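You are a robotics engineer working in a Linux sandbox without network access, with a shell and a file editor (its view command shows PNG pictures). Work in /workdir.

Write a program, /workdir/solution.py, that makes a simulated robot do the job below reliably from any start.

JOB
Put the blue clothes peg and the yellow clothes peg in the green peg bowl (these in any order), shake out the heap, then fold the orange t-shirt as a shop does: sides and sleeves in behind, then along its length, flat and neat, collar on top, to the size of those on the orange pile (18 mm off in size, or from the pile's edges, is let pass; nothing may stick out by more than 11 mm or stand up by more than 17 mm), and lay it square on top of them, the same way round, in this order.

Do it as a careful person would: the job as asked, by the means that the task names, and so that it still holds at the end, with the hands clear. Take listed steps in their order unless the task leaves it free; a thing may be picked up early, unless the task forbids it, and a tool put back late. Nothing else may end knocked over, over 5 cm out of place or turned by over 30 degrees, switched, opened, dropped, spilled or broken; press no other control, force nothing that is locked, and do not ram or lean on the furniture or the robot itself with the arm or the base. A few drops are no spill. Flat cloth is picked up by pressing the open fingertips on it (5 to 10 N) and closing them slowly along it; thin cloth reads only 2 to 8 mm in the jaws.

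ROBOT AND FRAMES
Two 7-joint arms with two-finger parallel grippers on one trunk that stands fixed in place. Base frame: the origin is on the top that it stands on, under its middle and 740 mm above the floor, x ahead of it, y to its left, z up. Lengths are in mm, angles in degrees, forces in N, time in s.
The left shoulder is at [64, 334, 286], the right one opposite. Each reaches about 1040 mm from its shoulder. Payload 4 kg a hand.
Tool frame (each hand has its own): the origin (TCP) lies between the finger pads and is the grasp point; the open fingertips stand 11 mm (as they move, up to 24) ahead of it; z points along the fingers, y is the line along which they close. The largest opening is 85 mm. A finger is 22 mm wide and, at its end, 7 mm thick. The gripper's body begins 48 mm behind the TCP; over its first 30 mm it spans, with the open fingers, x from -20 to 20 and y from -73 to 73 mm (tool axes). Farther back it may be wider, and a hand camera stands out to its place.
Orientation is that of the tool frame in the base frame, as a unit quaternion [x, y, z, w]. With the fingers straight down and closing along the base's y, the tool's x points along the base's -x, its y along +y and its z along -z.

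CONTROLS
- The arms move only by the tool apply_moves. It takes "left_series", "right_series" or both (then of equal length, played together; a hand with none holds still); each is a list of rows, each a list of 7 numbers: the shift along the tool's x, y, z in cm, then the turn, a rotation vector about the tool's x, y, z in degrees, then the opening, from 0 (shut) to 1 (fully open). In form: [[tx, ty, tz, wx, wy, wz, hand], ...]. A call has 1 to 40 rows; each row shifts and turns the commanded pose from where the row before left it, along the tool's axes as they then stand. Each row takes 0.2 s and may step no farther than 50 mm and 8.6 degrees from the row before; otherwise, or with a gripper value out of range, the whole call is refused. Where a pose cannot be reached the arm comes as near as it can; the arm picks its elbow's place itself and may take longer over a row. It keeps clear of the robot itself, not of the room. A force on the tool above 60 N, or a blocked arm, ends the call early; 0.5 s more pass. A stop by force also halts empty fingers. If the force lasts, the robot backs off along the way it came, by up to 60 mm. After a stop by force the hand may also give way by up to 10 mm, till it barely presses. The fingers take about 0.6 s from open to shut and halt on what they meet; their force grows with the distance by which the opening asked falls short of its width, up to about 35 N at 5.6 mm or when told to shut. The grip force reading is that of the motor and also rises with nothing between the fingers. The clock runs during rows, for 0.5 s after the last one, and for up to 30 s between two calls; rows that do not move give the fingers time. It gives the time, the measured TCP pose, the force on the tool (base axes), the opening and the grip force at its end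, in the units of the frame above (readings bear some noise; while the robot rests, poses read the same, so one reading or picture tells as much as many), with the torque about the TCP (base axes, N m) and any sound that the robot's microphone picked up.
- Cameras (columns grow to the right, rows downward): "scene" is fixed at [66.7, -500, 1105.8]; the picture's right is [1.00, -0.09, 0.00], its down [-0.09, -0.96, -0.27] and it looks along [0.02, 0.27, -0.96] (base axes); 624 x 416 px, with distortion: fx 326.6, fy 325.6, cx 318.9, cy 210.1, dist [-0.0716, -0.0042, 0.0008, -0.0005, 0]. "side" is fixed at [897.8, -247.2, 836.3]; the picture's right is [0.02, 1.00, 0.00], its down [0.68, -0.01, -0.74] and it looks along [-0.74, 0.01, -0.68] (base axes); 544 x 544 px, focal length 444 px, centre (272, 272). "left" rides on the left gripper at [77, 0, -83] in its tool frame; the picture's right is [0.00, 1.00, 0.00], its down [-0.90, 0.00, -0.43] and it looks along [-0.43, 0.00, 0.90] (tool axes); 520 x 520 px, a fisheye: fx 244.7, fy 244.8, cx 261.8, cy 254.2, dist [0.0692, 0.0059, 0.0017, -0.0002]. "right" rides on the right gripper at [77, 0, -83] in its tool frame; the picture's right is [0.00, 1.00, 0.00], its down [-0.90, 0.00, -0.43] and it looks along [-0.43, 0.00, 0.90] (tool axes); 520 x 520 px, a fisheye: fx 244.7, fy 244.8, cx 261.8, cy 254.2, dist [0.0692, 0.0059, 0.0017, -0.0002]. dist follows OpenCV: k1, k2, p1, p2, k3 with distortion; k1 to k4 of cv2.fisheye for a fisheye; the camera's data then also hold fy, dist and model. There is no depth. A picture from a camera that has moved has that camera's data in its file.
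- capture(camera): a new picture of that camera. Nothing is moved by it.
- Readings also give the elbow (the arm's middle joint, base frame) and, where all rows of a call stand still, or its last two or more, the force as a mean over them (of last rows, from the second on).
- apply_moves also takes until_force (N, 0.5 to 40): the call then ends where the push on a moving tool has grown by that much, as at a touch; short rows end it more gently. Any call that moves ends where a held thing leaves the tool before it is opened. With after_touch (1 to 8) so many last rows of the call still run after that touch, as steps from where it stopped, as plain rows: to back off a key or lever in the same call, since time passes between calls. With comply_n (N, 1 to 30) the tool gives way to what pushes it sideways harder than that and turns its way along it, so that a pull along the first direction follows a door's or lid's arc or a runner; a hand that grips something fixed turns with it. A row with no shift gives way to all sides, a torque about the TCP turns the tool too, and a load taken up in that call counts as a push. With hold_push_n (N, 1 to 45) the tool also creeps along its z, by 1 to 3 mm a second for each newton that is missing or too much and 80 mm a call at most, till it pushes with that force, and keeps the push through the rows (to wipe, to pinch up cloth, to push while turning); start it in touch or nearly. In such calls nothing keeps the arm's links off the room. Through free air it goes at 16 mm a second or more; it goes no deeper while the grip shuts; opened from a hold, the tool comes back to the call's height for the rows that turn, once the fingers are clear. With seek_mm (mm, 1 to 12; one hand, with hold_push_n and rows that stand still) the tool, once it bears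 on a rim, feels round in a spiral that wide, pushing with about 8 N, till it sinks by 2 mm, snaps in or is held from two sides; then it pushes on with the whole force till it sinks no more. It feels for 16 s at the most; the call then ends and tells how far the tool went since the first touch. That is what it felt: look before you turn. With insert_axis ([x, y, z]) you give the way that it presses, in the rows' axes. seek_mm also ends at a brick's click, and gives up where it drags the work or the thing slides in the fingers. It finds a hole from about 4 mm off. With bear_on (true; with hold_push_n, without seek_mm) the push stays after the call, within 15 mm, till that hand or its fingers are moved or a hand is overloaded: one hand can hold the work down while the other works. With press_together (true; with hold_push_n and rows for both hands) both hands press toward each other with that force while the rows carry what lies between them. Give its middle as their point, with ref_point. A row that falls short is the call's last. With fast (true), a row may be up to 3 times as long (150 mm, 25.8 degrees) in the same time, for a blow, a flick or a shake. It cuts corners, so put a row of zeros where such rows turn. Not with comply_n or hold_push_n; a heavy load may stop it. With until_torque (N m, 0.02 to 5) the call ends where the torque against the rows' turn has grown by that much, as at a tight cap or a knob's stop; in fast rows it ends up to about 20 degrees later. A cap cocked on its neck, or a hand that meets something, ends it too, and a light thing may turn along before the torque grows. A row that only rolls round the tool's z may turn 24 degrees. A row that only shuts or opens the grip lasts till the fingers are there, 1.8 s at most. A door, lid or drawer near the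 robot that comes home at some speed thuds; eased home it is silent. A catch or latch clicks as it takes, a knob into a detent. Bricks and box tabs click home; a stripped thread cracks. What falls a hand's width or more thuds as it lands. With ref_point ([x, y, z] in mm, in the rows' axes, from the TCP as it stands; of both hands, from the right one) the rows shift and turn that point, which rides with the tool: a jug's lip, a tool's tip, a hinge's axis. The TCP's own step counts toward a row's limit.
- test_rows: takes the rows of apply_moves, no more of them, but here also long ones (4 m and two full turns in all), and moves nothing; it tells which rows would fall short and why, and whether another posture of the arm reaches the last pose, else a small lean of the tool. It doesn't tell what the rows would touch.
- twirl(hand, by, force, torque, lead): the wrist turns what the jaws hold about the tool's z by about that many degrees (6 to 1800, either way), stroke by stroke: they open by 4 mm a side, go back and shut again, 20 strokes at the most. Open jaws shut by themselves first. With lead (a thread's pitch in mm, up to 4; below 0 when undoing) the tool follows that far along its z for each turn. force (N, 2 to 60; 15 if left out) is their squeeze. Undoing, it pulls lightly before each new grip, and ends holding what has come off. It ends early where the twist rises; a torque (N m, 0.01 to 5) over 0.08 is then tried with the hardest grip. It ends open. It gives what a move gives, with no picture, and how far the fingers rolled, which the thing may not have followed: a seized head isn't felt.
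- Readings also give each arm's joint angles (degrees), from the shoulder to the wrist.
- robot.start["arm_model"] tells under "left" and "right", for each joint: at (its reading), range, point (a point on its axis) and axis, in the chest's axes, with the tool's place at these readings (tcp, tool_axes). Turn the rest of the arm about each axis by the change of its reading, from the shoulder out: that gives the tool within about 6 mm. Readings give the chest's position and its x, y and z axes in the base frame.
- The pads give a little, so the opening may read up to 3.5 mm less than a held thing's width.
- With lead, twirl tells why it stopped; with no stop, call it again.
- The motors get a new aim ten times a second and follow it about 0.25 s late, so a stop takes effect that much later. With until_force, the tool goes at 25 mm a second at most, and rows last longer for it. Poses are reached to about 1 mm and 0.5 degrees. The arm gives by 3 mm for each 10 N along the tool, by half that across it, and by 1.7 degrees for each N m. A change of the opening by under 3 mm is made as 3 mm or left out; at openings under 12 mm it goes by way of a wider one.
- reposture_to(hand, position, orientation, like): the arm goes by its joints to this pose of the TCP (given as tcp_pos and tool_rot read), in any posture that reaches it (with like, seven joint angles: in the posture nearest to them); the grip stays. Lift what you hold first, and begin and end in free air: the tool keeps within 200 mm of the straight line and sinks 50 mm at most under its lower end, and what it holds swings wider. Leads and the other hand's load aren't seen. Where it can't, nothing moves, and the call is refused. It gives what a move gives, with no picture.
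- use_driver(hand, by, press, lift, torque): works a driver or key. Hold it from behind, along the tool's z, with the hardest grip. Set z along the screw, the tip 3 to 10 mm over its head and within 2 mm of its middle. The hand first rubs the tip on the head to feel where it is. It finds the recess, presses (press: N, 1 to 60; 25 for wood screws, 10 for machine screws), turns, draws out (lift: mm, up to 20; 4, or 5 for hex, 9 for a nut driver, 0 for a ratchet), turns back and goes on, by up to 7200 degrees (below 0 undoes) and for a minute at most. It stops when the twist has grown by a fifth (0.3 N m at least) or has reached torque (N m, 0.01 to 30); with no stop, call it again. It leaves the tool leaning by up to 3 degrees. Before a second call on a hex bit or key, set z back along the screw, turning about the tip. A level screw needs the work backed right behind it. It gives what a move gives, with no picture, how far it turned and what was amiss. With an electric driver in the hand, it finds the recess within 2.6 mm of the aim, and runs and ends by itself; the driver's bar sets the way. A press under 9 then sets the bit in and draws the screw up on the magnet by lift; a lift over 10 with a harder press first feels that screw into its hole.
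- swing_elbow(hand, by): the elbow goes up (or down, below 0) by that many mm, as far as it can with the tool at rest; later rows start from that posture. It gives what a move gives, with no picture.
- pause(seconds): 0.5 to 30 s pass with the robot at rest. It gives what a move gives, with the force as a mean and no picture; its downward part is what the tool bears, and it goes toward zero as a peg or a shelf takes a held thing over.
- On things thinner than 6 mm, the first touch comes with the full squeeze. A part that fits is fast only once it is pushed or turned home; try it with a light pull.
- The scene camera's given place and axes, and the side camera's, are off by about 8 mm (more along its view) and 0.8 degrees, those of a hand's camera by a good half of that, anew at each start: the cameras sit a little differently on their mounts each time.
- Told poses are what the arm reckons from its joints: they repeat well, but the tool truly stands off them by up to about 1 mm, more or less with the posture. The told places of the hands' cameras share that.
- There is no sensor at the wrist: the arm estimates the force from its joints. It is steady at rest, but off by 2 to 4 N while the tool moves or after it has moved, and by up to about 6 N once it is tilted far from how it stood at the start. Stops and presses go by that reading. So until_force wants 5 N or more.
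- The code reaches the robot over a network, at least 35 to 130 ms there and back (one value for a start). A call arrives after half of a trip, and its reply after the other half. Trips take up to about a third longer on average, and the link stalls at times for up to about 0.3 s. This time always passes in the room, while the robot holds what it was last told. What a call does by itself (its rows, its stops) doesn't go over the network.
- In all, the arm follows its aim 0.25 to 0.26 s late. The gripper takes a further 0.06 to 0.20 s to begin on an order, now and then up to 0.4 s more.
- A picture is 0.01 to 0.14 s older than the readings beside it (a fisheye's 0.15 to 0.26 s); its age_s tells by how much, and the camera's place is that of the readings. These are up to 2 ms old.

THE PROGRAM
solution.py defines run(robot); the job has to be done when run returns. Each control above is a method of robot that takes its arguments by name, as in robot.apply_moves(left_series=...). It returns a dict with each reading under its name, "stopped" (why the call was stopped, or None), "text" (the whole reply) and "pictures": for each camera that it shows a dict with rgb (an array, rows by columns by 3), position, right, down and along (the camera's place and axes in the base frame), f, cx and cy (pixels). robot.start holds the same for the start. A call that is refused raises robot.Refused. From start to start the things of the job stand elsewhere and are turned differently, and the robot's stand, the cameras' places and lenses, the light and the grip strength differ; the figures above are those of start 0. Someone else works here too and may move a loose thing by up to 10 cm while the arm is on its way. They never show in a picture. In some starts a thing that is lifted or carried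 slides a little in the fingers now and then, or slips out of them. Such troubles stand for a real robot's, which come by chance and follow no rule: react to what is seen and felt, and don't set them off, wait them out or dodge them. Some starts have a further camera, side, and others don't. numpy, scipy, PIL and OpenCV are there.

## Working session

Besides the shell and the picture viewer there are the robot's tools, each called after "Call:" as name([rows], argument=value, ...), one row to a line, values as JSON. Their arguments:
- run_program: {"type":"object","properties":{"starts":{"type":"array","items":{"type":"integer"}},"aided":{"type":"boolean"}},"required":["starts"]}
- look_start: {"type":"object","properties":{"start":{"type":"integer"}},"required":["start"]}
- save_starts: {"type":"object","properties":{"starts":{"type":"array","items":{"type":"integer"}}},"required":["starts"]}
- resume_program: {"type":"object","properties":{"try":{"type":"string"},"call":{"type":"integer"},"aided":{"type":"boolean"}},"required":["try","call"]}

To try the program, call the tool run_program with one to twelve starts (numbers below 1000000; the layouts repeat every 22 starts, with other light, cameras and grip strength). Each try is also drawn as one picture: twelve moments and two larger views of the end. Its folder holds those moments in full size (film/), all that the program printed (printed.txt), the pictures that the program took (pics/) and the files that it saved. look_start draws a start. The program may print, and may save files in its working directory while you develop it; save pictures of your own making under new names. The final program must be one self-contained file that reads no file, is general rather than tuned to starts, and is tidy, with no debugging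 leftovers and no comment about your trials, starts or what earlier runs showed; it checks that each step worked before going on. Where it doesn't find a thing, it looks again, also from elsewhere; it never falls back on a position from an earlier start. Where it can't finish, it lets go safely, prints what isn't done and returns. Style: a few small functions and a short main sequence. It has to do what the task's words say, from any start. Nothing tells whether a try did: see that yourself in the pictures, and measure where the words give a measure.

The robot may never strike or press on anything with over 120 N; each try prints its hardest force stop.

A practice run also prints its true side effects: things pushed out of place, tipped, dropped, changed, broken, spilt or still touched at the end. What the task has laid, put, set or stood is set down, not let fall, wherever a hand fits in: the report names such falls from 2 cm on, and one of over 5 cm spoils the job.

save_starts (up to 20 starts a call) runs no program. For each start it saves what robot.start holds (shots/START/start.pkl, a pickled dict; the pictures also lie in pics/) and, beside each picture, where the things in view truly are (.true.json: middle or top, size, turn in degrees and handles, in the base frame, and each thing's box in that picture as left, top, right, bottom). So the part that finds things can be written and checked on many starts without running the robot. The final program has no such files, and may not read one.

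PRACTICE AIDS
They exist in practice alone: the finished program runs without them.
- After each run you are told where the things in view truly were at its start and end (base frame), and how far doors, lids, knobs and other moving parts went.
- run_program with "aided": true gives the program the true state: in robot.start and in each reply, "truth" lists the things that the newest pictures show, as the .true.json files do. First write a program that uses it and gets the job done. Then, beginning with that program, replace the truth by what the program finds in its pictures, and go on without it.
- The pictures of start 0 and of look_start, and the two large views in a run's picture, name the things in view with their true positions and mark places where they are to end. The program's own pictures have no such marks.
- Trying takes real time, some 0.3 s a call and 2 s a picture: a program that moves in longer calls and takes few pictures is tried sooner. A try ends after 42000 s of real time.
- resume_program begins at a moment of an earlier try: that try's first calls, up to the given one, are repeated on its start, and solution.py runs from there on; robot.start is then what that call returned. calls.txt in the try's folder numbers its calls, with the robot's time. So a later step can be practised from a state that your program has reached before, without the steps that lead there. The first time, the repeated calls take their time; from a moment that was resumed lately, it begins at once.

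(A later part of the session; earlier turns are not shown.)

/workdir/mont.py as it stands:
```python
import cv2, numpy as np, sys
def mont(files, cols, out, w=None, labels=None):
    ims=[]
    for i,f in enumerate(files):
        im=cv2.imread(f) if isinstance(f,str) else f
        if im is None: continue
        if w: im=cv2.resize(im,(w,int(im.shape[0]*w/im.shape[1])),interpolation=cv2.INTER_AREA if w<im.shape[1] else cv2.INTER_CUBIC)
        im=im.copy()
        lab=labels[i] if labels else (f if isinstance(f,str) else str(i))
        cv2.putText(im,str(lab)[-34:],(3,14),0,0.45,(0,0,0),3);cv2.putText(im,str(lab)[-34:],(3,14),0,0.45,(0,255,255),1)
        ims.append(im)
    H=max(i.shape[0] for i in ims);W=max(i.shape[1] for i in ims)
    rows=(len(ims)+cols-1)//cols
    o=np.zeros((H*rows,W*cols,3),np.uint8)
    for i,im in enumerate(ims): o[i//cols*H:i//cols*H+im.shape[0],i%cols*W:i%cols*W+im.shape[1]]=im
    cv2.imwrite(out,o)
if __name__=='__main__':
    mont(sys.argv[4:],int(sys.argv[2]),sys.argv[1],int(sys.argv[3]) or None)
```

```bash
cd /workdir && cat src/f_cloth.py dev/e15.py dev/util.py dev/spy.py mx.sh sv.sh
```

```text
# ---------------------------------------------------------------- handling cloth

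Bar = namedtuple("Bar", "middle height facing half lean splay opening rows", defaults=(0, 0, 0, 1))


def bar_end(bar, side, half_turn):
    """The step for the hand at one end of the line between two pinches; the jaws close across that line."""
    across = toward(bar.facing + 90)
    rot = turn(across, bar.lean) @ turn(toward(bar.facing), -side * bar.splay) @ aim(bar.facing + 90 * side + half_turn, -90)
    return touching(at(bar.middle, 0) + side * bar.half * across, bar.height, rot, bar.opening, bar.rows)


def bar_on(first, second, facing):
    """The bar between two points on the table, facing as nearly this way as it can."""
    turned = (heading(second - first) - facing) % 180 - 90
    return Bar((at(first, 0) + at(second, 0)) / 2, 0, facing + turned, np.linalg.norm(second - first) / 2)


def descent(bar, opening=40):
    return [bar._replace(height=bar.height + above, opening=opening, rows=rows) for above, rows in ((170, 1), (70, 1), (9, 2), (0, 2))]


def begin_bars(rig, routes):
    return rig.both([{hand: [[bar_end(bar, swap * SIDE[hand], half_turn) for bar in bars] for half_turn in (0, 180)] for hand in HANDS}
                     for bars in routes for swap in (1, -1)])


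def part(ways, first, last=None):
    return {hand: way[first:last] for hand, way in ways.items()}


def pinch(rig, ways):
    """Presses the open fingertips on the cloth and closes them; returns the rest of the ways."""
    rig.go(part(ways, 0, 1))
    free = {hand: rig.force(hand)[2] for hand in ways}
    rig.go(part(ways, 1, 2))
    for _ in range(3):
        room = {hand: rig.pos(hand)[2] - way[2].pos[2] - 11 * abs(way[2].rot[2, 0]) for hand, way in ways.items()}
        sink = {hand: min(room[hand] - 0.5, 5, (7 - rig.force(hand)[2] + free[hand]) * 0.6) for hand in ways}
        if max(np.abs(list(sink.values()))) < 2:
            break
        rig.go({hand: [Step(rig.pos(hand) - sink[hand] * UP)] for hand in ways})
    rig.go({hand: [Step(rig.pos(hand) + 2 * UP, opening=0), Step(rows=2)] for hand in ways})
    return part(ways, 3)


def carry(rig, ways, pace=48.0):
    rig.go(ways, pace)
    if min(rig.opening(hand) for hand in ways) < 0.6:
        raise Setback("the shirt is not in the jaws")


def shake(rig, hands, swing, times):
    places = {hand: rig.pos(hand) for hand in hands}
    rig.move({hand: [Step(place + swing), Step(), Step(place), Step()] * times + [Step(rows=2)] for hand, place in places.items()}, pace=145)


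def stretch(rig, most):
    """Draws the hands apart until the cloth between them is taut; returns half their distance."""
    line = unit(rig.tip("left") - rig.tip("right"))
    slack = max(most - np.linalg.norm(rig.tip("left") - rig.tip("right")), 0) / 2
    rig.move({hand: [Step(rig.pos(hand) + SIDE[hand] * slack * line)] for hand in HANDS}, pace=5, until_force=5)
    return np.linalg.norm(rig.tip("left") - rig.tip("right")) / 2


def widened(ways, by):
    """Two hands' ways, each so much farther from the other."""
    return {hand: [own._replace(pos=own.pos + by * unit(at(own.pos - other.pos, 0))) for own, other in zip(way, ways[OTHER[hand]])]
            for hand, way in ways.items()}


def letting_go(bar, drift):
    return [bar._replace(middle=bar.middle + drift, height=bar.height + 5, opening=36, rows=3),
            bar._replace(middle=bar.middle + 2 * drift, height=bar.height + 50, opening=50, rows=2),
            bar._replace(middle=bar.middle + 2 * drift, height=bar.height + 180, opening=50)]


def trail(rig, point, facing, start, end):
    """Lifts the shirt by one pinch, shakes it and draws it out on the table, its lowest end first."""
    lean, ways = turn(np.cross(UP, end - start), 55), []
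    for rot in [aim(yaw, -90) for yaw in (0, -60, 60)]:
        rest = [touching(start, 650, lean @ rot), touching(start, 590, lean @ rot), touching(end, 15, rot),
                touching(end, 20, rot, 36, 3), touching(end, 65, rot, 50, 2), touching(end, 200, rot, 50)]
        bars = descent(Bar(point, 0, facing, 0), 45) + [Bar(point, 200, facing, 0)]
        ways += [[bar_end(bar, 1, half_turn) for bar in bars] + rest for half_turn in (0, 180)]
    hand, way = rig.one(ways)
    ways = pinch(rig, {hand: way})
    carry(rig, part(ways, 0, 2), 70)
    shake(rig, [hand], 90 * UP, 2)
    rig.go(part(ways, 2), 60)


def fling(rig, grip, hang, ends, widest):
    """Lifts the shirt by two pinches, draws it taut, shakes it and lays it down behind the hands."""
    ways = pinch(rig, begin_bars(rig, [descent(grip) + [grip._replace(height=120), hang, hang._replace(height=hang.height - 20)] + ends + letting_go(ends[-1], 0)]))
    carry(rig, part(ways, 0, 2), 70)
    ways = widened(part(ways, 1), stretch(rig, widest) - hang.half - 8)
    rig.go(part(ways, 0, 1))
    shake(rig, HANDS, 70 * unit(ends[-1].middle - hang.middle) + 40 * UP, 2)
    carry(rig, part(ways, 1, -3))
    rig.go(part(ways, -3))


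def extremity(mask, direction):
    """A place to pinch just inside the point that lies farthest this way."""
    cells = GRID[mask]
    return at(cells[np.linalg.norm(cells - cells[np.argmax(cells @ direction[:2])], axis=1) < 30].mean(0), 0)
@guarded
def run(robot):
    rig,spy=begin(robot)
    eyes=Eyes(rig); keep(eyes)
    pile=find_pile(eyes.latest,eyes.top)
    pile=slide_board(rig,eyes,pile,vec(max(pile.middle[0],325),304,0)); tell(spy)
    free=eyes.top&~pile.holds(GRID,15)
    edge=eyes.table.middle[0]+eyes.table.size[0]/2
    V=eyes.look_round(); m,w=find_shirt(V,free); c=at(GRID[m].mean(0),0); k=int(c[0])%3; P=[extremity(m,toward(a)) for a in range(0,360,15)]; P=[p for p in P if np.linalg.norm(p-rig.chain['right'].foot)>240 and p[0]>-100]; p=max(P,key=lambda p:np.linalg.norm(p-c)+.15*(p-c)@toward(120*k)); shot(V,m,[p],'heap')
    a,b=vec(340,-470,0),vec(340,120,0)
    trail(rig,p,heading(p-c)-90,a,b)
    for k in range(3):
        V=eyes.look_at((a+b)/2); m,w=find_shirt(V,free); p=extremity(m,toward(-90)); q=extremity(m,toward(90)); L=np.linalg.norm(p-q); shot(V,m,[p,q],'T %.0f'%L)
        if L>440: break
        trail(rig,p,0,a,b)
    g=bar_on(p,q,0); far=min(edge-50,480)
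    fling(rig,g,Bar(vec(far,-330,0),400,0,g.half,-15),[Bar(vec(far,-330,0),330,0,g.half,-15),Bar(vec(170,-330,0),15,0,g.half)],640)
    V=eyes.look_at((310,-330)); m,w=find_shirt(V,free); t=extremity(m,toward(0)); p=max((extremity(m,toward(s*100)) for s in (1,-1)),key=lambda e:np.linalg.norm(e-t)); shot(V,m,[p,t],'D')
    g=bar_on(p,t,0)
    fling(rig,g,Bar(vec(far,-330,0),470,0,g.half,-20),[Bar(vec(far,-330,0),400,0,g.half,-15),Bar(vec(170,-330,0),100,0,g.half),Bar(vec(170,-330,0),20,0,g.half)],600)
    V=eyes.look_at((310,-330)); m,w=find_shirt(V,free); p,q=[extremity(m,toward(s*38)) for s in (1,-1)]; shot(V,m,[p,q],'S')
    g=bar_on(p,q,0); cx=min(edge-171,345)
    fling(rig,g,Bar(vec(cx,-290,0),500,90,g.half,40),[Bar(vec(cx,-290,0),440,90,g.half,40),Bar(vec(cx,150,0),12,90,g.half)],420)
    V=eyes.look_at((cx,-65)); m,w=find_shirt(V,free); shot(V,m,[],'H')

def B(b): return None if b is None else f"{I(b.middle)} ax{b.axis:.1f} {I(b.size)}"
def logged(name,fmt=B):
    f=globals()[name]
    def g(*a,**k):
        r=f(*a,**k); log('   >',name,fmt(r)); return r
    globals()[name]=g
for _n in ('find_table','find_pile','find_bowl','find_peg'): logged(_n)
def tell(spy):
    for k,t in spy.things.items():
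        if 'yaw' in t: log('   TRUE',k,I(t['centre']),t['yaw'],t['tilt'])
def guarded(f):
    def run(robot):
        try: f(robot)
        except Exception: log(traceback.format_exc())
    return run
def keep(eyes):
    json.dump({k:v.tolist() for k,v in eyes.mounts.items()},open('mounts.json','w'))
    json.dump([eyes.table.middle.tolist(),eyes.table.axis,eyes.table.size.tolist()],open('table.json','w'))
NSHOT=[0]
def shot(views,mask=None,pts=(),text='',lines=()):
    acc=0;w=0
    for v in views:
        c,s=v.top(4); k=s[...,None]*(1 if v.camera in HANDS else 1e-3); acc=acc+(np.exp(c)-4)*k; w=w+k
    im=np.ascontiguousarray(np.clip(acc/(w+1e-9),0,255).astype(np.uint8)[::-1,::-1,::-1])
    px=lambda p:(int(round(GRID.shape[1]-1-(p[1]-GRID[0,0,1])/CELL)),int(round(GRID.shape[0]-1-(p[0]-GRID[0,0,0])/CELL)))
    if mask is not None: im[(mask&~ndimage.binary_erosion(mask))[::-1,::-1]]=(255,255,0)
    for P in lines: cv2.polylines(im,[np.array([px(p) for p in P])],True,(0,255,0),1,cv2.LINE_AA)
    for p in pts: cv2.circle(im,px(p),5,(255,0,0),2)
    t=SPY[0].things.get('orange t-shirt')
    if t:
        for p,l in zip(t['own_corners']+[t['neck']],'hHSsN'): u,v=px(p); cv2.putText(im,l,(u-5,v+5),0,.5,(0,0,0),2)
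        text+=f" open {t['lies_open']} top {t['top_z']:.0f}"
    im=im[110:480,150:830].copy(); NSHOT[0]+=1
    cv2.putText(im,f"{SPY[0].n}: {text}",(3,362),0,.6,(0,0,0),4);cv2.putText(im,f"{SPY[0].n}: {text}",(3,362),0,.6,(255,255,255),1)
    cv2.imwrite(f'v{NSHOT[0]:02d}.png',im)
    if mask is not None: np.savez_compressed(f'm{NSHOT[0]:02d}.npz',mask=mask,truth=json.dumps(t),n=SPY[0].n,text=text)
def pegs(rig,eyes):
    for c,o in (('blue',-13),('yellow',13)):
        for k in range(4):
            try:
                if stow_peg(rig,eyes,c,o): break
            except Setback as e:
                log('SETBACK',e); eyes.latest=eyes.look_round()


MODEL={'left': {'at': [46.03, 36.11, 3.66, 42.81, -2.17, 101.08, 136.5], 'range': [[-175.0, 175.0], [-126.0, 126.0], [-175.0, 175.0], [2.0, 145.0], [-175.0, 175.0], [-117.0, 117.0], [-175.0, 175.0]], 'point': [[60.0, 330.0, -128.3], [63.9, 333.7, 0.0], [154.5, 248.9, 170.0], [236.3, 155.0, 339.7], [380.3, 9.6, 379.7], [455.6, -62.0, 400.2], [455.6, -62.2, 232.7]], 'axis': [[0.0, 0.0, -1.0], [0.7197, 0.6943, 0.0], [0.4092, -0.4241, 0.8079], [0.6824, 0.7301, 0.0376], [0.7118, -0.6753, 0.193], [0.6882, 0.7255, 0.0004], [0.0009, -0.0003, -1.0]], 'slides': [False, False, False, False, False, False, False], 'tcp': [455.8, -62.2, 90.7], 'tool_axes': [[-1.0, -0.0002, -0.0009], [-0.0002, 1.0, -0.0003], [0.0009, -0.0003, -1.0]]}, 'right': {'at': [-4.93, 27.28, 40.69, 75.53, -17.42, 83.31, -135.69], 'range': [[-175.0, 175.0], [-126.0, 126.0], [-175.0, 175.0], [2.0, 145.0], [-175.0, 175.0], [-117.0, 117.0], [-175.0, 175.0]], 'point': [[60.0, -330.0, -128.3], [59.5, -335.4, 0.0], [155.0, -350.0, 187.0], [255.2, -353.8, 372.1], [407.3, -494.1, 346.4], [482.6, -567.6, 334.2], [482.8, -567.9, 166.8]], 'axis': [[0.0, 0.0, 1.0], [0.0859, 0.9963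, 0.0], [-0.4566, 0.0394, -0.8888], [0.6425, 0.7057, -0.2988], [-0.71, 0.6948, 0.1144], [0.6993, 0.7148, -0.0014], [-0.0006, 0.0025, 1.0]], 'slides': [False, False, False, False, False, False, False], 'tcp': [482.9, -568.2, 24.7], 'tool_axes': [[-1.0, 0.0011, -0.0006], [0.0011, 1.0, -0.0025], [0.0006, -0.0025, -1.0]]}}
import time, json, traceback
def log(*a):
    with open("log.txt","a") as f: print(*a,file=f)
def I(v): return np.round(np.asarray(v,float)).astype(int).tolist()
class Spy:
    def __init__(s,robot):
        s.r=robot; s.start=dict(robot.start); s.start.setdefault('arm_model',MODEL); s.Refused=robot.Refused; s.t0=time.time(); s.n=0; s.last=s.start; s.things={}; s.note(s.start)
    def note(s,r,quiet=False):
        for t in r.get('truth') or []:
            if t['name']=='folded orange t-shirt' and t['centre'][2]<30: continue
            s.things[t['name']]=t
            if t['name']=='orange t-shirt':
                line=f"      T {I(t['own_corners'])} neck {I(t['neck'])} open {t['lies_open']} top {t['top_z']} C{I(np.array(t['corners'])[:,:2])}".replace(', ',',')
                if line!=s.__dict__.get("line") and not quiet: log(line)
                s.line=line
    def __getattr__(s,name):
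        def call(**kw):
            s.n+=1
            try: r=getattr(s.r,name)(**kw)
            except s.Refused as e: log(s.n,name,'REFUSED',e); raise
            if name=='test_rows': return r
            r={**{k:v for k,v in s.last.items() if k not in('truth','arm_model')},**r}; s.last=r
            hs=[h for h in HANDS if h+'_series' in kw or kw.get('hand')==h]
            log(f"{s.n} [{r['clock']:.0f}|{time.time()-s.t0:.0f}] {name[:5]} {kw.get('camera','')}",(r['stopped'] or '')[:90],*[f"{h[0].upper()}{I(r[h+'_tcp_pos'])} o{r[h+'_opening']} F{I(r[h+'_contact_force'])} q{I(r[h+'_joint angles'])}".replace(', ',',') for h in hs])
            s.note(r,name=="capture")
            with open('texts.txt','a') as f: print(s.n,name,[l for l in r.get('text','').split('\n') if not l.startswith(('left_','right_','chest','clock'))],file=f)
            if name=='capture':
                with open('caps.jsonl','a') as f: print(json.dumps({'n':s.n,'camera':kw['camera'],**{k:v for k,v in r.items() if k not in('pictures','text')}},default=lambda o:np.asarray(o).tolist()),file=f)
            return r
        return call
_plan=Rig.plan
def plan_logged(self,hand,ways,*a,**k):
    t=time.process_time(); p=_plan(self,hand,ways,*a,**k)
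    log('   plan',hand,'room %.2f'%p.room,'way',[i for i,w in enumerate(ways) if w is p.way],'of',len(ways),'cpu %.2f'%(time.process_time()-t)); return p
Rig.plan=plan_logged
SPY=[]
def begin(robot):
    spy=Spy(robot); rig=Rig(spy); SPY.append(spy)
    for h in HANDS:
        if rig.opening(h)<16: rig.asked[h]=0.
    return rig,spy
#!/bin/bash
cd /workdir; cat src/*.py dev/spy.py dev/util.py dev/$1.py > solution.py; python3 -m py_compile solution.py; date
#!/bin/bash
# sv.sh RUN cols width [glob]
cd /workdir; date; for d in runs/$1*; do echo "$d $(tail -1 $d/calls.txt | cut -c1-40) $(grep -a 'SETB\|Setback:\|Error' $d/log.txt | cut -c1-110 | tr '\n' '|')"; done
python3 mont.py pics/t.png ${2:-5} ${3:-390} $(ls runs/$1*/${4:-v*}.png)
```

```bash
cd /workdir && cat src/c_eyes.py src/d_find.py src/e_pegs.py
```

```text
# ---------------------------------------------------------------- cameras

CELL = 2.0
GRID = np.stack(np.meshgrid(np.arange(-220, 860, CELL), np.arange(-1000, 760, CELL), indexing="ij"), -1)


def blur(image, size):
    return cv2.GaussianBlur(image.astype(np.float32), (0, 0), size / CELL)


def grown(mask, by):
    """The mask widened by so many mm, or narrowed if that is below 0."""
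    if by < 0:
        return ~grown(~mask, -by)
    return cv2.distanceTransform((~mask).astype(np.uint8), cv2.DIST_L2, 5) <= by / CELL


def near(point, radius):
    return np.linalg.norm(GRID - point[:2], axis=2) < radius


def area(mask):
    return mask.sum() * CELL ** 2


def blobs(mask, least):
    """The connected parts of at least this area, the largest first."""
    labels = ndimage.label(mask)[0]
    sizes = np.bincount(labels.ravel())[1:] * CELL ** 2
    return [labels == i + 1 for i in np.argsort(-sizes)[:8] if sizes[i] >= least]


class View:
    """A picture (a hand's without its fingers), to be seen from straight above on the cells of GRID."""

    def __init__(self, picture, camera, mounts, body):
        self.picture, self.camera, self.mounts, self.body = picture, camera, mounts, body
        self.rgb = picture["rgb"][:int(picture["cy"]) + 22 if camera in HANDS else None].astype(np.float32)
        self.wood = self.wood_tint()

    def pose(self, error=None):
        """The camera's place and axes, with the error of its mount taken out."""
        error = self.mounts[self.camera] if error is None else error
        axes = np.array([self.picture[name] for name in ("right", "down", "along")])
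        return self.picture["position"] + error[:3] @ axes, Rotation.from_rotvec(np.radians(error[3:])).as_matrix() @ axes

    def pixels(self, points):
        lens = self.picture
        origin, axes = self.pose()
        x, y, z = np.moveaxis(((points - origin) @ axes.T).astype(np.float32), -1, 0)
        k, spread = [float(v) for v in lens.get("dist", [0] * 5)], np.hypot(x, y) + 1e-6
        angle = np.arctan2(spread, z)
        if lens.get("model") == "fisheye":
            scale = angle * np.polyval(k[::-1] + [1], angle ** 2) / spread
        else:
            scale = np.polyval([k[4], k[1], k[0], 1], np.tan(np.minimum(angle, 1)) ** 2) / np.maximum(z, 1)
        return [np.where(angle < 1.02, centre + focal * scale * offset, -9).astype(np.float32)
                for centre, focal, offset in ((lens["cx"], lens["f"], x), (lens["cy"], lens.get("fy", lens["f"]), y))]

    def hidden(self, points):
        """Which points lie behind the robot's own body."""
        rays, balls = points - self.picture["position"], self.body[:, :3] - self.picture["position"]
        along = rays @ balls.T / np.linalg.norm(rays, axis=2, keepdims=True)
        return (along > np.sqrt(np.maximum((balls ** 2).sum(1) - self.body[:, 3] ** 2, 0))).any(2)

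    def top(self, height):
        """Log colours on the plane at this height, and which cells are in sight."""
        points = np.dstack([GRID, np.full(GRID.shape[:2], height)])
        column, row = self.pixels(points)
        inside = (column > 0) & (column < self.rgb.shape[1] - 1) & (row > 0) & (row < len(self.rgb) - 1)
        hidden = self.hidden(points[2::4, 2::4]).repeat(4, 0).repeat(4, 1)
        return np.log(cv2.remap(self.rgb, column, row, cv2.INTER_LINEAR) + 4), inside & ~hidden

    def wood_tint(self):
        """The table's tint in this picture: the commonest one before the robot, unless that is the cloth's."""
        colour, seen = self.top(0)
        tints = -np.diff(colour[seen & (np.abs(GRID - (200, -150)) < (200, 600)).all(2)])
        counts = ndimage.gaussian_filter(np.histogram2d(*tints.T, bins=200, range=[(-1, 1)] * 2)[0], (3, 5))
        score = counts + 0.8 * np.roll(counts, (-37, -13), (0, 1))
        peak = vec(*np.unravel_index(score.argmax(), score.shape)) / 100 - 1
        alike = (np.abs(tints - peak) < (0.11, 0.25)).all(1)
        return np.median(tints[alike], 0) if alike.any() else peak

    def tints(self, height):
        """Redness (across the range of the wood's own tints), yellowness and log colours; NaN out of sight."""
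        colour, seen = self.top(height)
        colour[~seen] = np.nan
        red, yellow = np.moveaxis(-np.diff(colour) - self.wood, 2, 0)
        return red - 0.42 * yellow, yellow, colour


def grain(view):
    """The pattern of the bare table, and where it is seen."""
    red, yellow, _ = view.tints(0)
    red, yellow = blur(np.nan_to_num(red, nan=1), 4), blur(np.nan_to_num(yellow), 3)
    return yellow, (np.abs(red) < 0.07) & (np.abs(yellow) < 0.2)


def matches(first, second, half=18, slack=14):
    """Pairs of places at which two patterns show the same patch."""
    free = grown(first[1] & second[1], -CELL * (half + 10))
    pairs, wide = [], half + slack
    for i, j in np.argwhere(free[wide:-wide:half, wide:-wide:half]) * half + wide:
        fit = cv2.matchTemplate(second[0][i - wide:i + wide + 1, j - wide:j + wide + 1],
                                first[0][i - half:i + half + 1, j - half:j + half + 1], cv2.TM_CCOEFF_NORMED)
        peak = np.maximum(fit - fit.max() + 0.03, 0)
        if fit.max() > 0.9 and peak[1:-1, 1:-1].sum() > 0.999 * peak.sum():
            pairs.append([GRID[i, j], GRID[i, j] + (vec(*ndimage.center_of_mass(peak)) - slack) * CELL])
    return np.array(pairs).reshape(-1, 2, 2)


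def mount_errors(views):
    """How each camera sits on its mount (mm, degrees), such that all views agree on the table's pattern."""
    cameras = sorted({view.camera for view in views})
    spread = np.array([vec(5, 5, 6, 0.5, 0.5, 0.5) * (1 if camera in HANDS else 2) for camera in cameras])
    grains, links = [grain(view) for view in views], []
    for a, b in zip(*np.triu_indices(len(views), 1)):
        pairs = matches(grains[a], grains[b])
        links.append([(view, (np.c_[places, np.zeros(len(places))] - view.pose()[0]) @ view.pose()[1].T)
                      for view, places in ((views[a], pairs[:, 0]), (views[b], pairs[:, 1]))])

    def errors(guess):
        return dict(zip(cameras, guess.reshape(-1, 6) * spread))

    def landing(view, rays, guess):
        origin, axes = view.pose(errors(guess)[view.camera])
        rays = rays @ axes
        return origin[:2] - rays[:, :2] * origin[2] / rays[:, 2:]

    def misses(guess):
        return np.concatenate([guess] + [(landing(*a, guess) - landing(*b, guess)).ravel() / 2 for a, b in links])

    return errors(optimize.least_squares(misses, np.zeros(spread.size), loss="soft_l1").x)


# ---------------------------------------------------------------- finding things

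COLOURS = {
    "blue": lambda red, yellow: yellow < -0.36,
    "yellow": lambda red, yellow: (yellow > -0.04) & (red < -0.08) & (red + 0.42 * yellow > -0.18),
    "green": lambda red, yellow: (red + 0.42 * yellow < -0.26) & (yellow > -0.08),
    "tan": lambda red, yellow: (np.abs(red) < 0.045) & (yellow > -0.03) & (yellow < 0.2),
}


class Box(namedtuple("Box", "middle axis size")):
    """A rectangle: its middle, the heading of its first side and the lengths of its sides."""

    def point(self, along, across):
        return self.middle + along * toward(self.axis) + across * toward(self.axis + 90)

    def local(self, points):
        return (points[..., :2] - self.middle[:2]) @ turn(UP, self.axis)[:2, :2]

    def holds(self, points, margin=0.0):
        return (np.abs(self.local(points)) < self.size / 2 + margin).all(-1)


def boxed(mask, axis=0.0, height=0.0):
    """The least rectangle round a mask, with the first side nearest to this heading."""
    middle, size, angle = cv2.minAreaRect(GRID[mask].astype(np.float32))
    quarters = round((axis - angle) / 90)
    return Box(at(middle, height), angle + 90 * quarters, np.roll(size, quarters) + CELL)


def agreed(sightings):
    """Of pairs (mask, in sight): the cells that are in the mask wherever they are in sight."""
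    masks, seen = np.array(sightings).swapaxes(0, 1)
    return masks.any(0) & ~(seen & ~masks).any(0)


def coloured(views, name, height):
    tints = [view.tints(height)[:2] for view in views]
    return agreed([(COLOURS[name](blur(red, 1.5), blur(yellow, 1.5)), np.isfinite(blur(red, 1.5))) for red, yellow in tints])


def fabric(view, height):
    """Where this view shows orange cloth with its print, what is in sight, and the print alone."""
    red, yellow, colour = view.tints(height)
    orange, seen = blur(np.nan_to_num(red), 1.5) > 0.16, np.isfinite(blur(red, 1.5))
    gaps = ndimage.label(seen & ~orange)[0]
    holes = (np.bincount(gaps.ravel())[gaps] * CELL ** 2 < 12000) & grown(orange, 40)
    shade = blur(np.where(orange, np.nan_to_num(colour[..., 0]), 0), 20) / (blur(orange, 20) + 1e-6)
    return orange | holes, seen, holes & (colour[..., 2] + view.wood.sum() > shade + 0.1)


def cloth(views, height):
    """Where cloth lies; the scene camera counts only where no hand sees."""
    sightings = [fabric(view, height)[:2] for view in views]
    close = np.any([seen for view, (_, seen) in zip(views, sightings) if view.camera in HANDS], 0)
    return agreed([(mask, seen if view.camera in HANDS else seen & ~close) for view, (mask, seen) in zip(views, sightings)])


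def find_table(views):
    """The table's top, as far to the left as the work goes."""
    parts = blobs(grown(grown(grown(coloured(views, "tan", 0), -4), 54), -50) & (GRID[..., 1] < 440), 2e5)
    if not parts:
        raise Setback("the table is not in sight")
    return boxed(parts[0])


def crossing(origins, points):
    """The place nearest to the rays from these origins through these points."""
    across = [np.eye(3) - np.outer(unit(p - o), unit(p - o)) for o, p in zip(origins, points)]
    return np.linalg.solve(sum(across), sum(a @ o for a, o in zip(across, origins)))


def squared(mask, axis, height):
    """The rectangle that follows the middle parts of the four sides of a rounded mask."""
    box = boxed(mask, axis, height)
    rim = box.local(GRID[mask & grown(~mask, CELL)])
    lines = []
    for i, sign in ((0, 1), (0, -1), (1, 1), (1, -1)):
        side = rim[(sign * rim[:, i] > 0.25 * box.size[i]) & (np.abs(rim[:, 1 - i]) < 0.38 * box.size[1 - i])]
        lines.append(np.polyfit(side[:, 1 - i], side[:, i], 1))
    slopes, ends = np.array(lines).T
    ends = ends.reshape(2, 2)
    return Box(box.point(*ends.mean(1)), box.axis + np.degrees(slopes @ vec(-1, -1, 1, 1) / 4), ends @ vec(1, -1) + CELL)


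def find_pile(views, where):
    """The top of the pile; its axis points from the collar over the print to the fold."""
    for part in blobs(cloth(views, 40) & where, 25000):
        box = boxed(part)
        prints = [(view.pose()[0], white & part) for view in views for _, seen, white in [fabric(view, 40)]
                  if seen[part].mean() > 0.97 and area(white & part) > 1000]
        if area(part) > 0.84 * box.size.prod() and box.size.max() < 300 and len(prints) > 1:
            mark = crossing([origin for origin, _ in prints], [at(GRID[white].mean(0), 40) for _, white in prints])
            return squared(blobs(cloth(views, mark[2] - 7) & grown(part, 20), 0)[0], heading(mark - box.middle), mark[2])


def find_bowl(views, where):
    for part in blobs(grown(grown(coloured(views, "green", 45) & where, 10), -10), 3000):
        middle, radius = cv2.minEnclosingCircle(GRID[part].astype(np.float32))
        if radius < 80:
            return Box(at(middle, 45), 0, vec(2, 2) * radius)


def find_peg(views, where, colour):
    green = ndimage.binary_fill_holes(coloured(views, "green", 20))
    mask = coloured(views, colour, 20) & where & ~(grown(green, 5) & grown(~green, 5))
    for part in blobs(grown(grown(mask, 4), -4), 350):
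        cells = GRID[part]
        axis = heading(np.linalg.eigh(np.cov(cells.T))[1][:, 1])
        low, high = np.percentile(Box(vec(0, 0), axis, None).local(cells), [1, 99], 0)
        if (high - low < (95, 40)).all():
            return Box(turn(UP, axis) @ at((low + high) / 2, 20), axis, high - low)


def find_shirt(views, where):
    """The outline of the loose shirt, and its print as far as that shows."""
    for part in blobs(grown(grown(cloth(views, 4) & where, -3), 3), 12000):
        return ndimage.binary_fill_holes(part), part & np.any([fabric(view, 4)[2] for view in views if view.camera in HANDS], 0)


class Eyes:
    """Takes pictures; at first it learns how the cameras sit and where the table is."""

    def __init__(self, rig):
        self.rig, self.mounts = rig, {camera: np.zeros(6) for camera in HANDS + ("scene",)}
        first = [View(rig.state["pictures"][camera], camera, self.mounts, rig.body(camera)) for camera in HANDS]
        self.latest = self.look_round()
        self.mounts.update(mount_errors(first + self.latest))
        self.table = find_table(first + self.latest)
        self.top = self.table.holds(GRID, 10)

    def snap(self, camera):
        return View(self.rig.robot.capture(camera=camera)["pictures"][camera], camera, self.mounts, self.rig.body(camera))

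    def lookout(self, hand, spot, apart, height):
        """The way that aims this hand's camera at a spot, from as near above it as the arm comes with ease."""
        foot = self.rig.chain[hand].foot
        way = at(spot, 0) + vec(0, SIDE[hand] * apart / 2, 0) - foot
        reach = np.clip(np.linalg.norm(way), 320, 620)
        slant = np.degrees(np.arctan2((at(spot, 0) - foot) @ unit(way) - reach, height + 80))
        return [Step(at(foot + unit(way) * (reach - CAMERA), height), aim(heading(way), slant - 92))]

    def look(self, spots, apart=0, height=400):
        choices = {hand: [self.lookout(hand, spot, apart, height)] for hand, spot in spots.items()}
        if len(spots) > 1:
            self.rig.both([choices])
        else:
            self.rig.one(*choices.values(), hands=spots)
        self.rig.wait(0.5)
        return [self.snap(hand) for hand in spots]

    def look_round(self):
        return self.look({"left": (380, 200), "right": (200, -650)}) + [self.snap("scene")] + self.look_at((335, -120))

    def look_at(self, spot):
        """Pictures from both hands, side by side over a spot."""
        return self.look(dict.fromkeys(HANDS, spot), apart=280) + [self.snap("scene")]

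    def find(self, name, finder, views):
        """What a finder sees in these views, or else on a new look round."""
        found = finder(views)
        if found is None:
            found = finder(self.look_round())
        if found is None:
            raise Setback(f"the {name} is not in sight")
        return found


# ---------------------------------------------------------------- pegs

def take_peg(rig, eyes, colour, peg):
    """Looks at the peg from close by and grips it across; returns the hand that holds it."""
    rots = [aim(peg.axis + half, -90) for half in (0, 180)]
    hand, _ = rig.one([[touching(peg.middle - 50 * rot[:, 0], 150, rot, 36), touching(peg.middle, 12, rot, 36)] for rot in rots])
    rig.wait(0.5)
    peg = find_peg([eyes.snap(hand)], near(peg.middle, 70), colour)
    if peg is None or peg.size[0] < 55:
        raise Setback(f"the {colour} peg has moved")
    yaw = heading(rig.rot(hand)[:, 0])
    rot = aim(yaw + (peg.axis - yaw + 90) % 180 - 90, -90)
    rig.go({hand: [touching(peg.middle, 75, rot, 36), touching(peg.middle, 32, rot, 36, rows=2)]})
    rig.move({hand: [touching(peg.middle, 0, rot, 36)]}, pace=2.5, until_force=6)
    floor = rig.tip(hand)[2]
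    rig.go({hand: [touching(peg.middle, floor + 3, rot, 36), Step(opening=10, rows=4), Step(rows=3)]})
    rig.go({hand: [Step(rig.pos(hand) + 140 * UP, rows=5)]})
    if not 11 < rig.opening(hand) < 26:
        raise Setback(f"the {colour} peg is not in the jaws")
    return hand


def lower_into_bowl(rig, eyes, hand, bowl, offset):
    """Sets the held peg down in the bowl, lying along y, this far ahead of the middle."""
    rots = [aim(yaw, -90) for yaw in (-90, 90)]
    for _ in range(3):
        rig.one([[touching(bowl.middle - CAMERA * rot[:, 0], 170, rot, 10), touching(bowl.middle, 20, rot, 10)] for rot in rots], [hand])
        rig.wait(0.5)
        before, bowl = bowl, eyes.find("bowl", lambda views: find_bowl(views, eyes.top), [eyes.snap(hand)])
        if np.linalg.norm(bowl.middle - before.middle) < 15:
            break
    spot, rot = bowl.middle + vec(offset, 0, 0), rig.rot(hand)
    rig.go({hand: [touching(spot, 95, rot, 10), touching(spot, 60, rot, 10, rows=2)]})
    rig.move({hand: [touching(spot, 6, rot, 10)]}, pace=2.5, until_force=5)
    rig.go({hand: [Step(rig.pos(hand) + UP, opening=26, rows=3), Step(rows=2), Step(rig.pos(hand) + 60 * UP, rows=4), touching(spot, 170, rot, 26)]})


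def stow_peg(rig, eyes, colour, offset):
    """One attempt at a peg; true if it lies in the bowl already."""
    bowl = eyes.find("bowl", lambda views: find_bowl(views, eyes.top), eyes.latest)
    peg = eyes.find(colour + " peg", lambda views: find_peg([v for v in views if v.camera in HANDS], eyes.top, colour), eyes.latest)
    if np.linalg.norm((peg.middle - bowl.middle)[:2]) < bowl.size[0] / 3:
        return True
    hand = take_peg(rig, eyes, colour, peg)
    lower_into_bowl(rig, eyes, hand, bowl, offset)
    eyes.latest = eyes.look({hand: rig.tip(hand)}, 260)
    return False


# ---------------------------------------------------------------- board

def board_under(pile, bowl):
    """The least that the board must cover to bear pile and bowl; its axis points to the pile's left."""
    left = max(pile.local(bowl.middle)[1] + bowl.size[0] / 2, pile.size[1] / 2)
    return Box(pile.point(0, (left - pile.size[1] / 2) / 2), pile.axis + 90, vec(left + pile.size[1] / 2, pile.size[0]))


def push_board(rig, eyes, board, shift):
    """Sets two fingertips on the table behind the board and slides it along."""
    ahead, length = unit(shift), np.linalg.norm(shift)
    rim = board.middle - ahead * board.size[0] / 2 - 0.4 * board.size[0] / 2 * np.sign(ahead @ toward(board.axis)) * (toward(board.axis) - ahead * (ahead @ toward(board.axis)))
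    start, end = rim - 65 * ahead, rim + (length - 20) * ahead
    rots = [turn(vec(0, 1, 0), lean) @ aim(heading(ahead) + half, -90) for lean in (0, 3) for half in (0, 180)]
    hand, way = rig.one([[touching(start, 160, rot, JAWS), touching(start, 25, rot, JAWS), touching(start, 6, rot, JAWS),
                          touching(end, 6, rot, JAWS), touching(end - 12 * ahead, 10, rot, JAWS), touching(end - 25 * ahead, 160, rot, JAWS)] for rot in rots])
    rig.go({hand: way[:1]})
    if not rig.move({hand: way[1:2]}, until_force=8):
        raise Setback("there is no room beside the board")
    rig.go({hand: way[2:3]}, pace=20)
    rig.go({hand: way[3:]})


def slide_board(rig, eyes, pile, goal):
    """Slides the board until the pile stands at the goal; returns the pile as it is seen there."""
    for _ in range(5):
        views = eyes.look_at(pile.middle)
        pile = eyes.find("pile", lambda seen: find_pile(seen, near(pile.middle, 300)), views)
        shift = at(goal - pile.middle, 0)
        if abs(shift @ toward(pile.axis + 90)) < 15:
            break
        shift *= 0.6 if np.linalg.norm(shift) > 280 else 1
        bowl = eyes.find("bowl", lambda seen: find_bowl(seen, near(pile.middle, 400)), views)
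        push_board(rig, eyes, board_under(pile, bowl), shift)
        pile = pile._replace(middle=pile.middle + shift)
    return pile
```

```bash
cd /workdir && tail -32 runs/040_start1/log.txt | cut -c1-260; cat off.py t3.py
```

```text
      T [[452,-513,2],[425,-167,3],[182,-83,9],[186,-608,3]] neck [199,-337,6] open 0.61 top 34.0 C[[452,-513],[425,-167],[161,-81],[165,-609]]
138 [241|846] apply   L[416,-185,25] o40.3 F[0,3,1] q[46,61,-22,62,22,60,18] R[440,-500,25] o40.1 F[-2,1,2] q[-46,45,-32,111,40,36,-99]
      T [[452,-513,2],[425,-168,4],[182,-83,9],[186,-608,3]] neck [199,-337,6] open 0.61 top 34.0 C[[452,-513],[425,-168],[161,-81],[165,-609]]
139 [242|859] apply   L[416,-186,27] o2.9 F[-1,1,3] q[46,61,-22,62,22,60,18] R[440,-500,27] o2.4 F[-1,1,0] q[-46,44,-33,111,40,36,-98]
      T [[440,-510,7],[416,-170,7],[177,-81,9],[188,-612,1]] neck [211,-339,6] open 0.6 top 33.0 C[[440,-514],[416,-170],[157,-81],[170,-609]]
140 [245|886] apply   L[171,-273,517] o2.4 F[1,2,0] q[82,15,11,63,-16,64,-70] R[479,-279,520] o2.4 F[1,0,-2] q[-11,17,-65,67,53,109,-45]
      T [[495,-289,507],[155,-285,501],[152,-253,116],[545,-313,167]] neck [316,-287,38] open 0.12 top 513.0 C[[548,-297],[139,-261],[123,-309],[545,-313]]
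141 [246|905] apply  stopped in row 6 (left hand): the force on the tool changed by as much as was asked; the c L[154,-273,516] o2.4 F[5,1,1] q[84,15,11,64,-13,63,-73] R[498,-277,520] o2.4 F[-3,2,1] q[-6,19,-59,64,54,109,-43]
      T [[514,-288,508],[138,-286,500],[137,-271,116],[513,-251,124]] neck [319,-283,42] open 0.12 top 514.0 C[[513,-318],[508,-243],[140,-263],[127,-329]]
142 [247|913] apply   L[161,-274,518] o2.4 F[3,2,2] q[83,15,10,64,-15,63,-71] R[490,-280,520] o2.4 F[0,1,0] q[-8,18,-59,65,53,108,-44]
      T [[506,-290,507],[145,-286,503],[129,-272,116],[511,-266,118]] neck [315,-286,41] open 0.12 top 513.0 C[[503,-333],[507,-257],[131,-263],[120,-330]]
143 [251|944] apply   L[160,-274,519] o2.4 F[2,2,0] q[81,15,8,64,-14,63,-72] R[490,-280,518] o2.4 F[1,4,-2] q[6,13,-34,66,44,102,-38]
      T [[506,-290,506],[145,-286,503],[149,-260,117],[481,-232,122]] neck [314,-294,39] open 0.11 top 512.0 C[[518,-286],[502,-246],[152,-252],[134,-326]]
144 [253|959] apply   L[162,-274,490] o2.4 F[2,2,0] q[81,14,7,69,-14,58,-71] R[493,-277,460] o2.4 F[1,1,1] q[-5,24,-58,70,54,110,-46]
      T [[507,-288,447],[146,-286,474],[144,-265,91],[473,-267,61]] neck [278,-258,3] open 0.12 top 483.0 C[[480,-325],[507,-288],[133,-273],[119,-333]]
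Traceback (most recent call last):
  File "solution.py", line 895, in run
    try: f(robot)
         ~^^^^^^^
  File "solution.py", line 948, in run
    fling(rig,g,Bar(vec(cx,-290,0),500,90,g.half,40),[Bar(vec(cx,-290,0),440,90,g.half,40),Bar(vec(cx,150,0),12,90,g.half)],420)
    ~~~~~^^^^^^^^^^^^^^^^^^^^^^^^^^^^^^^^^^^^^^^^^^^^^^^^^^^^^^^^^^^^^^^^^^^^^^^^^^^^^^^^^^^^^^^^^^^^^^^^^^^^^^^^^^^^^^^^^^^^^^^
  File "solution.py", line 830, in fling
    carry(rig, part(ways, 1, -3))
    ~~~~~^^^^^^^^^^^^^^^^^^^^^^^^
  File "solution.py", line 778, in carry
    rig.go(ways, pace)
    ~~~~~~^^^^^^^^^^^^
  File "solution.py", line 223, in go
    raise Setback(self.state["stopped"] or "a move fell short")
<run_path>.Setback: a move fell short

import pickle,glob,time
for f in sorted(glob.glob('/workdir/src/*.py')): exec(open(f).read())
class Fake:
    Refused=KeyError
    def __init__(s,n=0): s.start=pickle.load(open(f'/workdir/shots/{n}/start.pkl','rb'))
def I(v): return np.round(np.asarray(v,float)).astype(int).tolist()
import cam, json, os
from mont import mont
def views(run,mounts=None,sel=slice(None),side=False):
    d=f'/workdir/runs/{run}'; n=int(run.split('start')[1])
    if mounts is None:
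        mounts={c:np.zeros(6) for c in ('left','right','scene','side')}
        if os.path.exists(d+'/mounts.json'): mounts.update({k:np.array(v) for k,v in json.load(open(d+'/mounts.json')).items()})
    rig=Rig(Fake(n%22)); caps=[json.loads(l) for l in open(d+'/caps.jsonl')]
    F=sorted(glob.glob(d+'/pics/*.png')); k=len(F)-len(caps); out=[]
    for i,f in list(enumerate(F))[sel]:
        c=f[:-4].split('_')[-1]
        if c=='side' and not side: continue
        if i>=k: rig.state=caps[i-k]
        v=View(cam.load(f),c,mounts,rig.body(c)); v.file=f; v.state=rig.state; out.append(v)
    return out
def px(p): return (int(round(GRID.shape[1]-1-(p[1]-GRID[0,0,1])/CELL)),int(round(GRID.shape[0]-1-(p[0]-GRID[0,0,0])/CELL)))
def poly(im,P,col=(0,255,0),closed=True): cv2.polylines(im,[np.array([px(p) for p in P])],closed,col,1,cv2.LINE_AA)
def edge(im,m,col=(255,255,0)): im[show(m&~ndimage.binary_erosion(m))]=col
def show(im):  # x up, y left
    return np.ascontiguousarray(im[::-1,::-1])
def rgbtop(v,z=0):
    c,s=v.top(z); return show((np.clip(np.exp(c)-4,0,255)*s[...,None]).astype(np.uint8)[...,::-1])
def grey(a,lo,hi): return show(cv2.cvtColor(np.clip((np.nan_to_num(a,nan=lo)-lo)/(hi-lo)*255,0,255).astype(np.uint8),cv2.COLOR_GRAY2BGR))
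class Mock(Fake):
    """kinematics only"""
    def __init__(s,n=0):
        Fake.__init__(s,n); s.s={k:v for k,v in s.start.items() if k!='pictures'}; s.s['stopped']=None; s.rig=Rig(s); s.t=0
    def put(s,h,q):
        p,R,_,_=s.rig.chain[h].place(q); s.s=dict(s.s); s.s[h+'_tcp_pos']=p[0].tolist(); s.s[h+'_tool_rot']=Rotation.from_matrix(R[0]).as_quat().tolist(); s.s[h+'_joint angles']=np.degrees(q[0]).tolist()
    def apply_moves(s,**k):
        for h in HANDS:
            if h+'_series' in k:
                s.rig.state=s.s; p,R,q=s.rig.pos(h),s.rig.rot(h),s.rig.joints(h)
                for r in k[h+'_series']:
                    p=p+R@vec(*r[:3])*10; R=R@Rotation.from_rotvec(np.radians(r[3:6])).as_matrix(); q,_=s.rig.chain[h].solve(q,p,R,5)
                s.put(h,q); s.s[h+'_opening']=max(r[6]*85,3); n=len(k[h+'_series'])
        s.t+=n*.2+.5; return s.s
    def reposture_to(s,hand,position,orientation,like): s.put(hand,np.radians([like])); s.t+=6; return s.s
    def pause(s,seconds): return s.s
def why(rig,hand,plan,others=None):
    ch=rig.chain[hand]
    if plan.posture is None: print('   no posture'); return
    q=plan.posture[None]; pos,rot=sampled(plan.way); out=[]
    for k in range(len(pos)):
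        q,m=ch.solve(q,pos[k],rot[k],3); o=None if others is None else others[min(k,len(others)-1)]
        out.append((rig.room(hand,q,o)[0][0] if m[0]<6 else -m[0]/20,k/8,m[0],rig.room(hand,q,None)[0][0],I(np.degrees(q[0])),I(pos[k]),I(100*rot[k][:,2])))
    w=min(out); print('   %s room %.2f at leg %.2f miss %.0f alone %.2f q%s p%s z%s'%(hand,*w))
_begin=Rig.begin
VERB=[0.5]
def begin_v(self,plans):
    for h,p in plans.items():
        if p.room<VERB[0]: why(self,h,p,plans[OTHER[h]].track if len(plans)>1 else self.standing(OTHER[h]))
    return _begin(self,plans)
Rig.begin=begin_v
def mock(n=0):
    rig=Rig(Mock(n)); rig.stand_aside('right'); rig.stand_aside('left'); return rig
def attempt_(name,f,*a):
    rig=a[0]; t=rig.robot.t; c=time.time(); print(name)
    try: f(*a); print('  ok sim %.1f cpu %.1f'%(rig.robot.t-t,time.time()-c))
    except Setback as e: print('  SETBACK',e)
from off import *
rig=mock(); a,b=vec(340,-470,0),vec(340,120,0)
for p in (vec(16,-687,0),vec(141,-650,0)):
    attempt_('trail',trail,rig,p,heading(p-rig.chain['right'].foot)-90,a,b)
attempt_('trail',trail,rig,a,0,a,b)
g=bar_on(a,b,0); far=460
attempt_('D',fling,rig,g,Bar(vec(far,-330,0),400,0,g.half,-15),[Bar(vec(far,-330,0),330,0,g.half,-15),Bar(vec(170,-330,0),15,0,g.half)],580)
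for p,t in ((vec(170,-45,0),vec(450,-430,0)),(vec(170,-615,0),vec(450,-230,0))):
    g=bar_on(p,t,0)
    attempt_('S',fling,rig,g,Bar(vec(far,-330,0),470,0,g.half,-20),[Bar(vec(far,-330,0),400,0,g.half,-15),Bar(vec(170,-330,0),100,0,g.half),Bar(vec(170,-330,0),20,0,g.half)],510)
g=bar_on(vec(440,-190,0),vec(440,-470,0),0); cx=330
attempt_('H',fling,rig,g,Bar(vec(cx,-290,0),500,90,g.half,40),[Bar(vec(cx,-290,0),440,90,g.half,40),Bar(vec(cx,150,0),12,90,g.half)],310)
attempt_('H',fling,rig,g,Bar(vec(cx,-290,0),500,-90,g.half,-40),[Bar(vec(cx,-290,0),440,-90,g.half,-40),Bar(vec(cx,150,0),12,-90,g.half)],310)
attempt_('H',fling,rig,g,Bar(vec(cx,150,0),500,90,g.half,-40),[Bar(vec(cx,150,0),440,90,g.half,-40),Bar(vec(cx,-280,0),12,90,g.half)],310)
```

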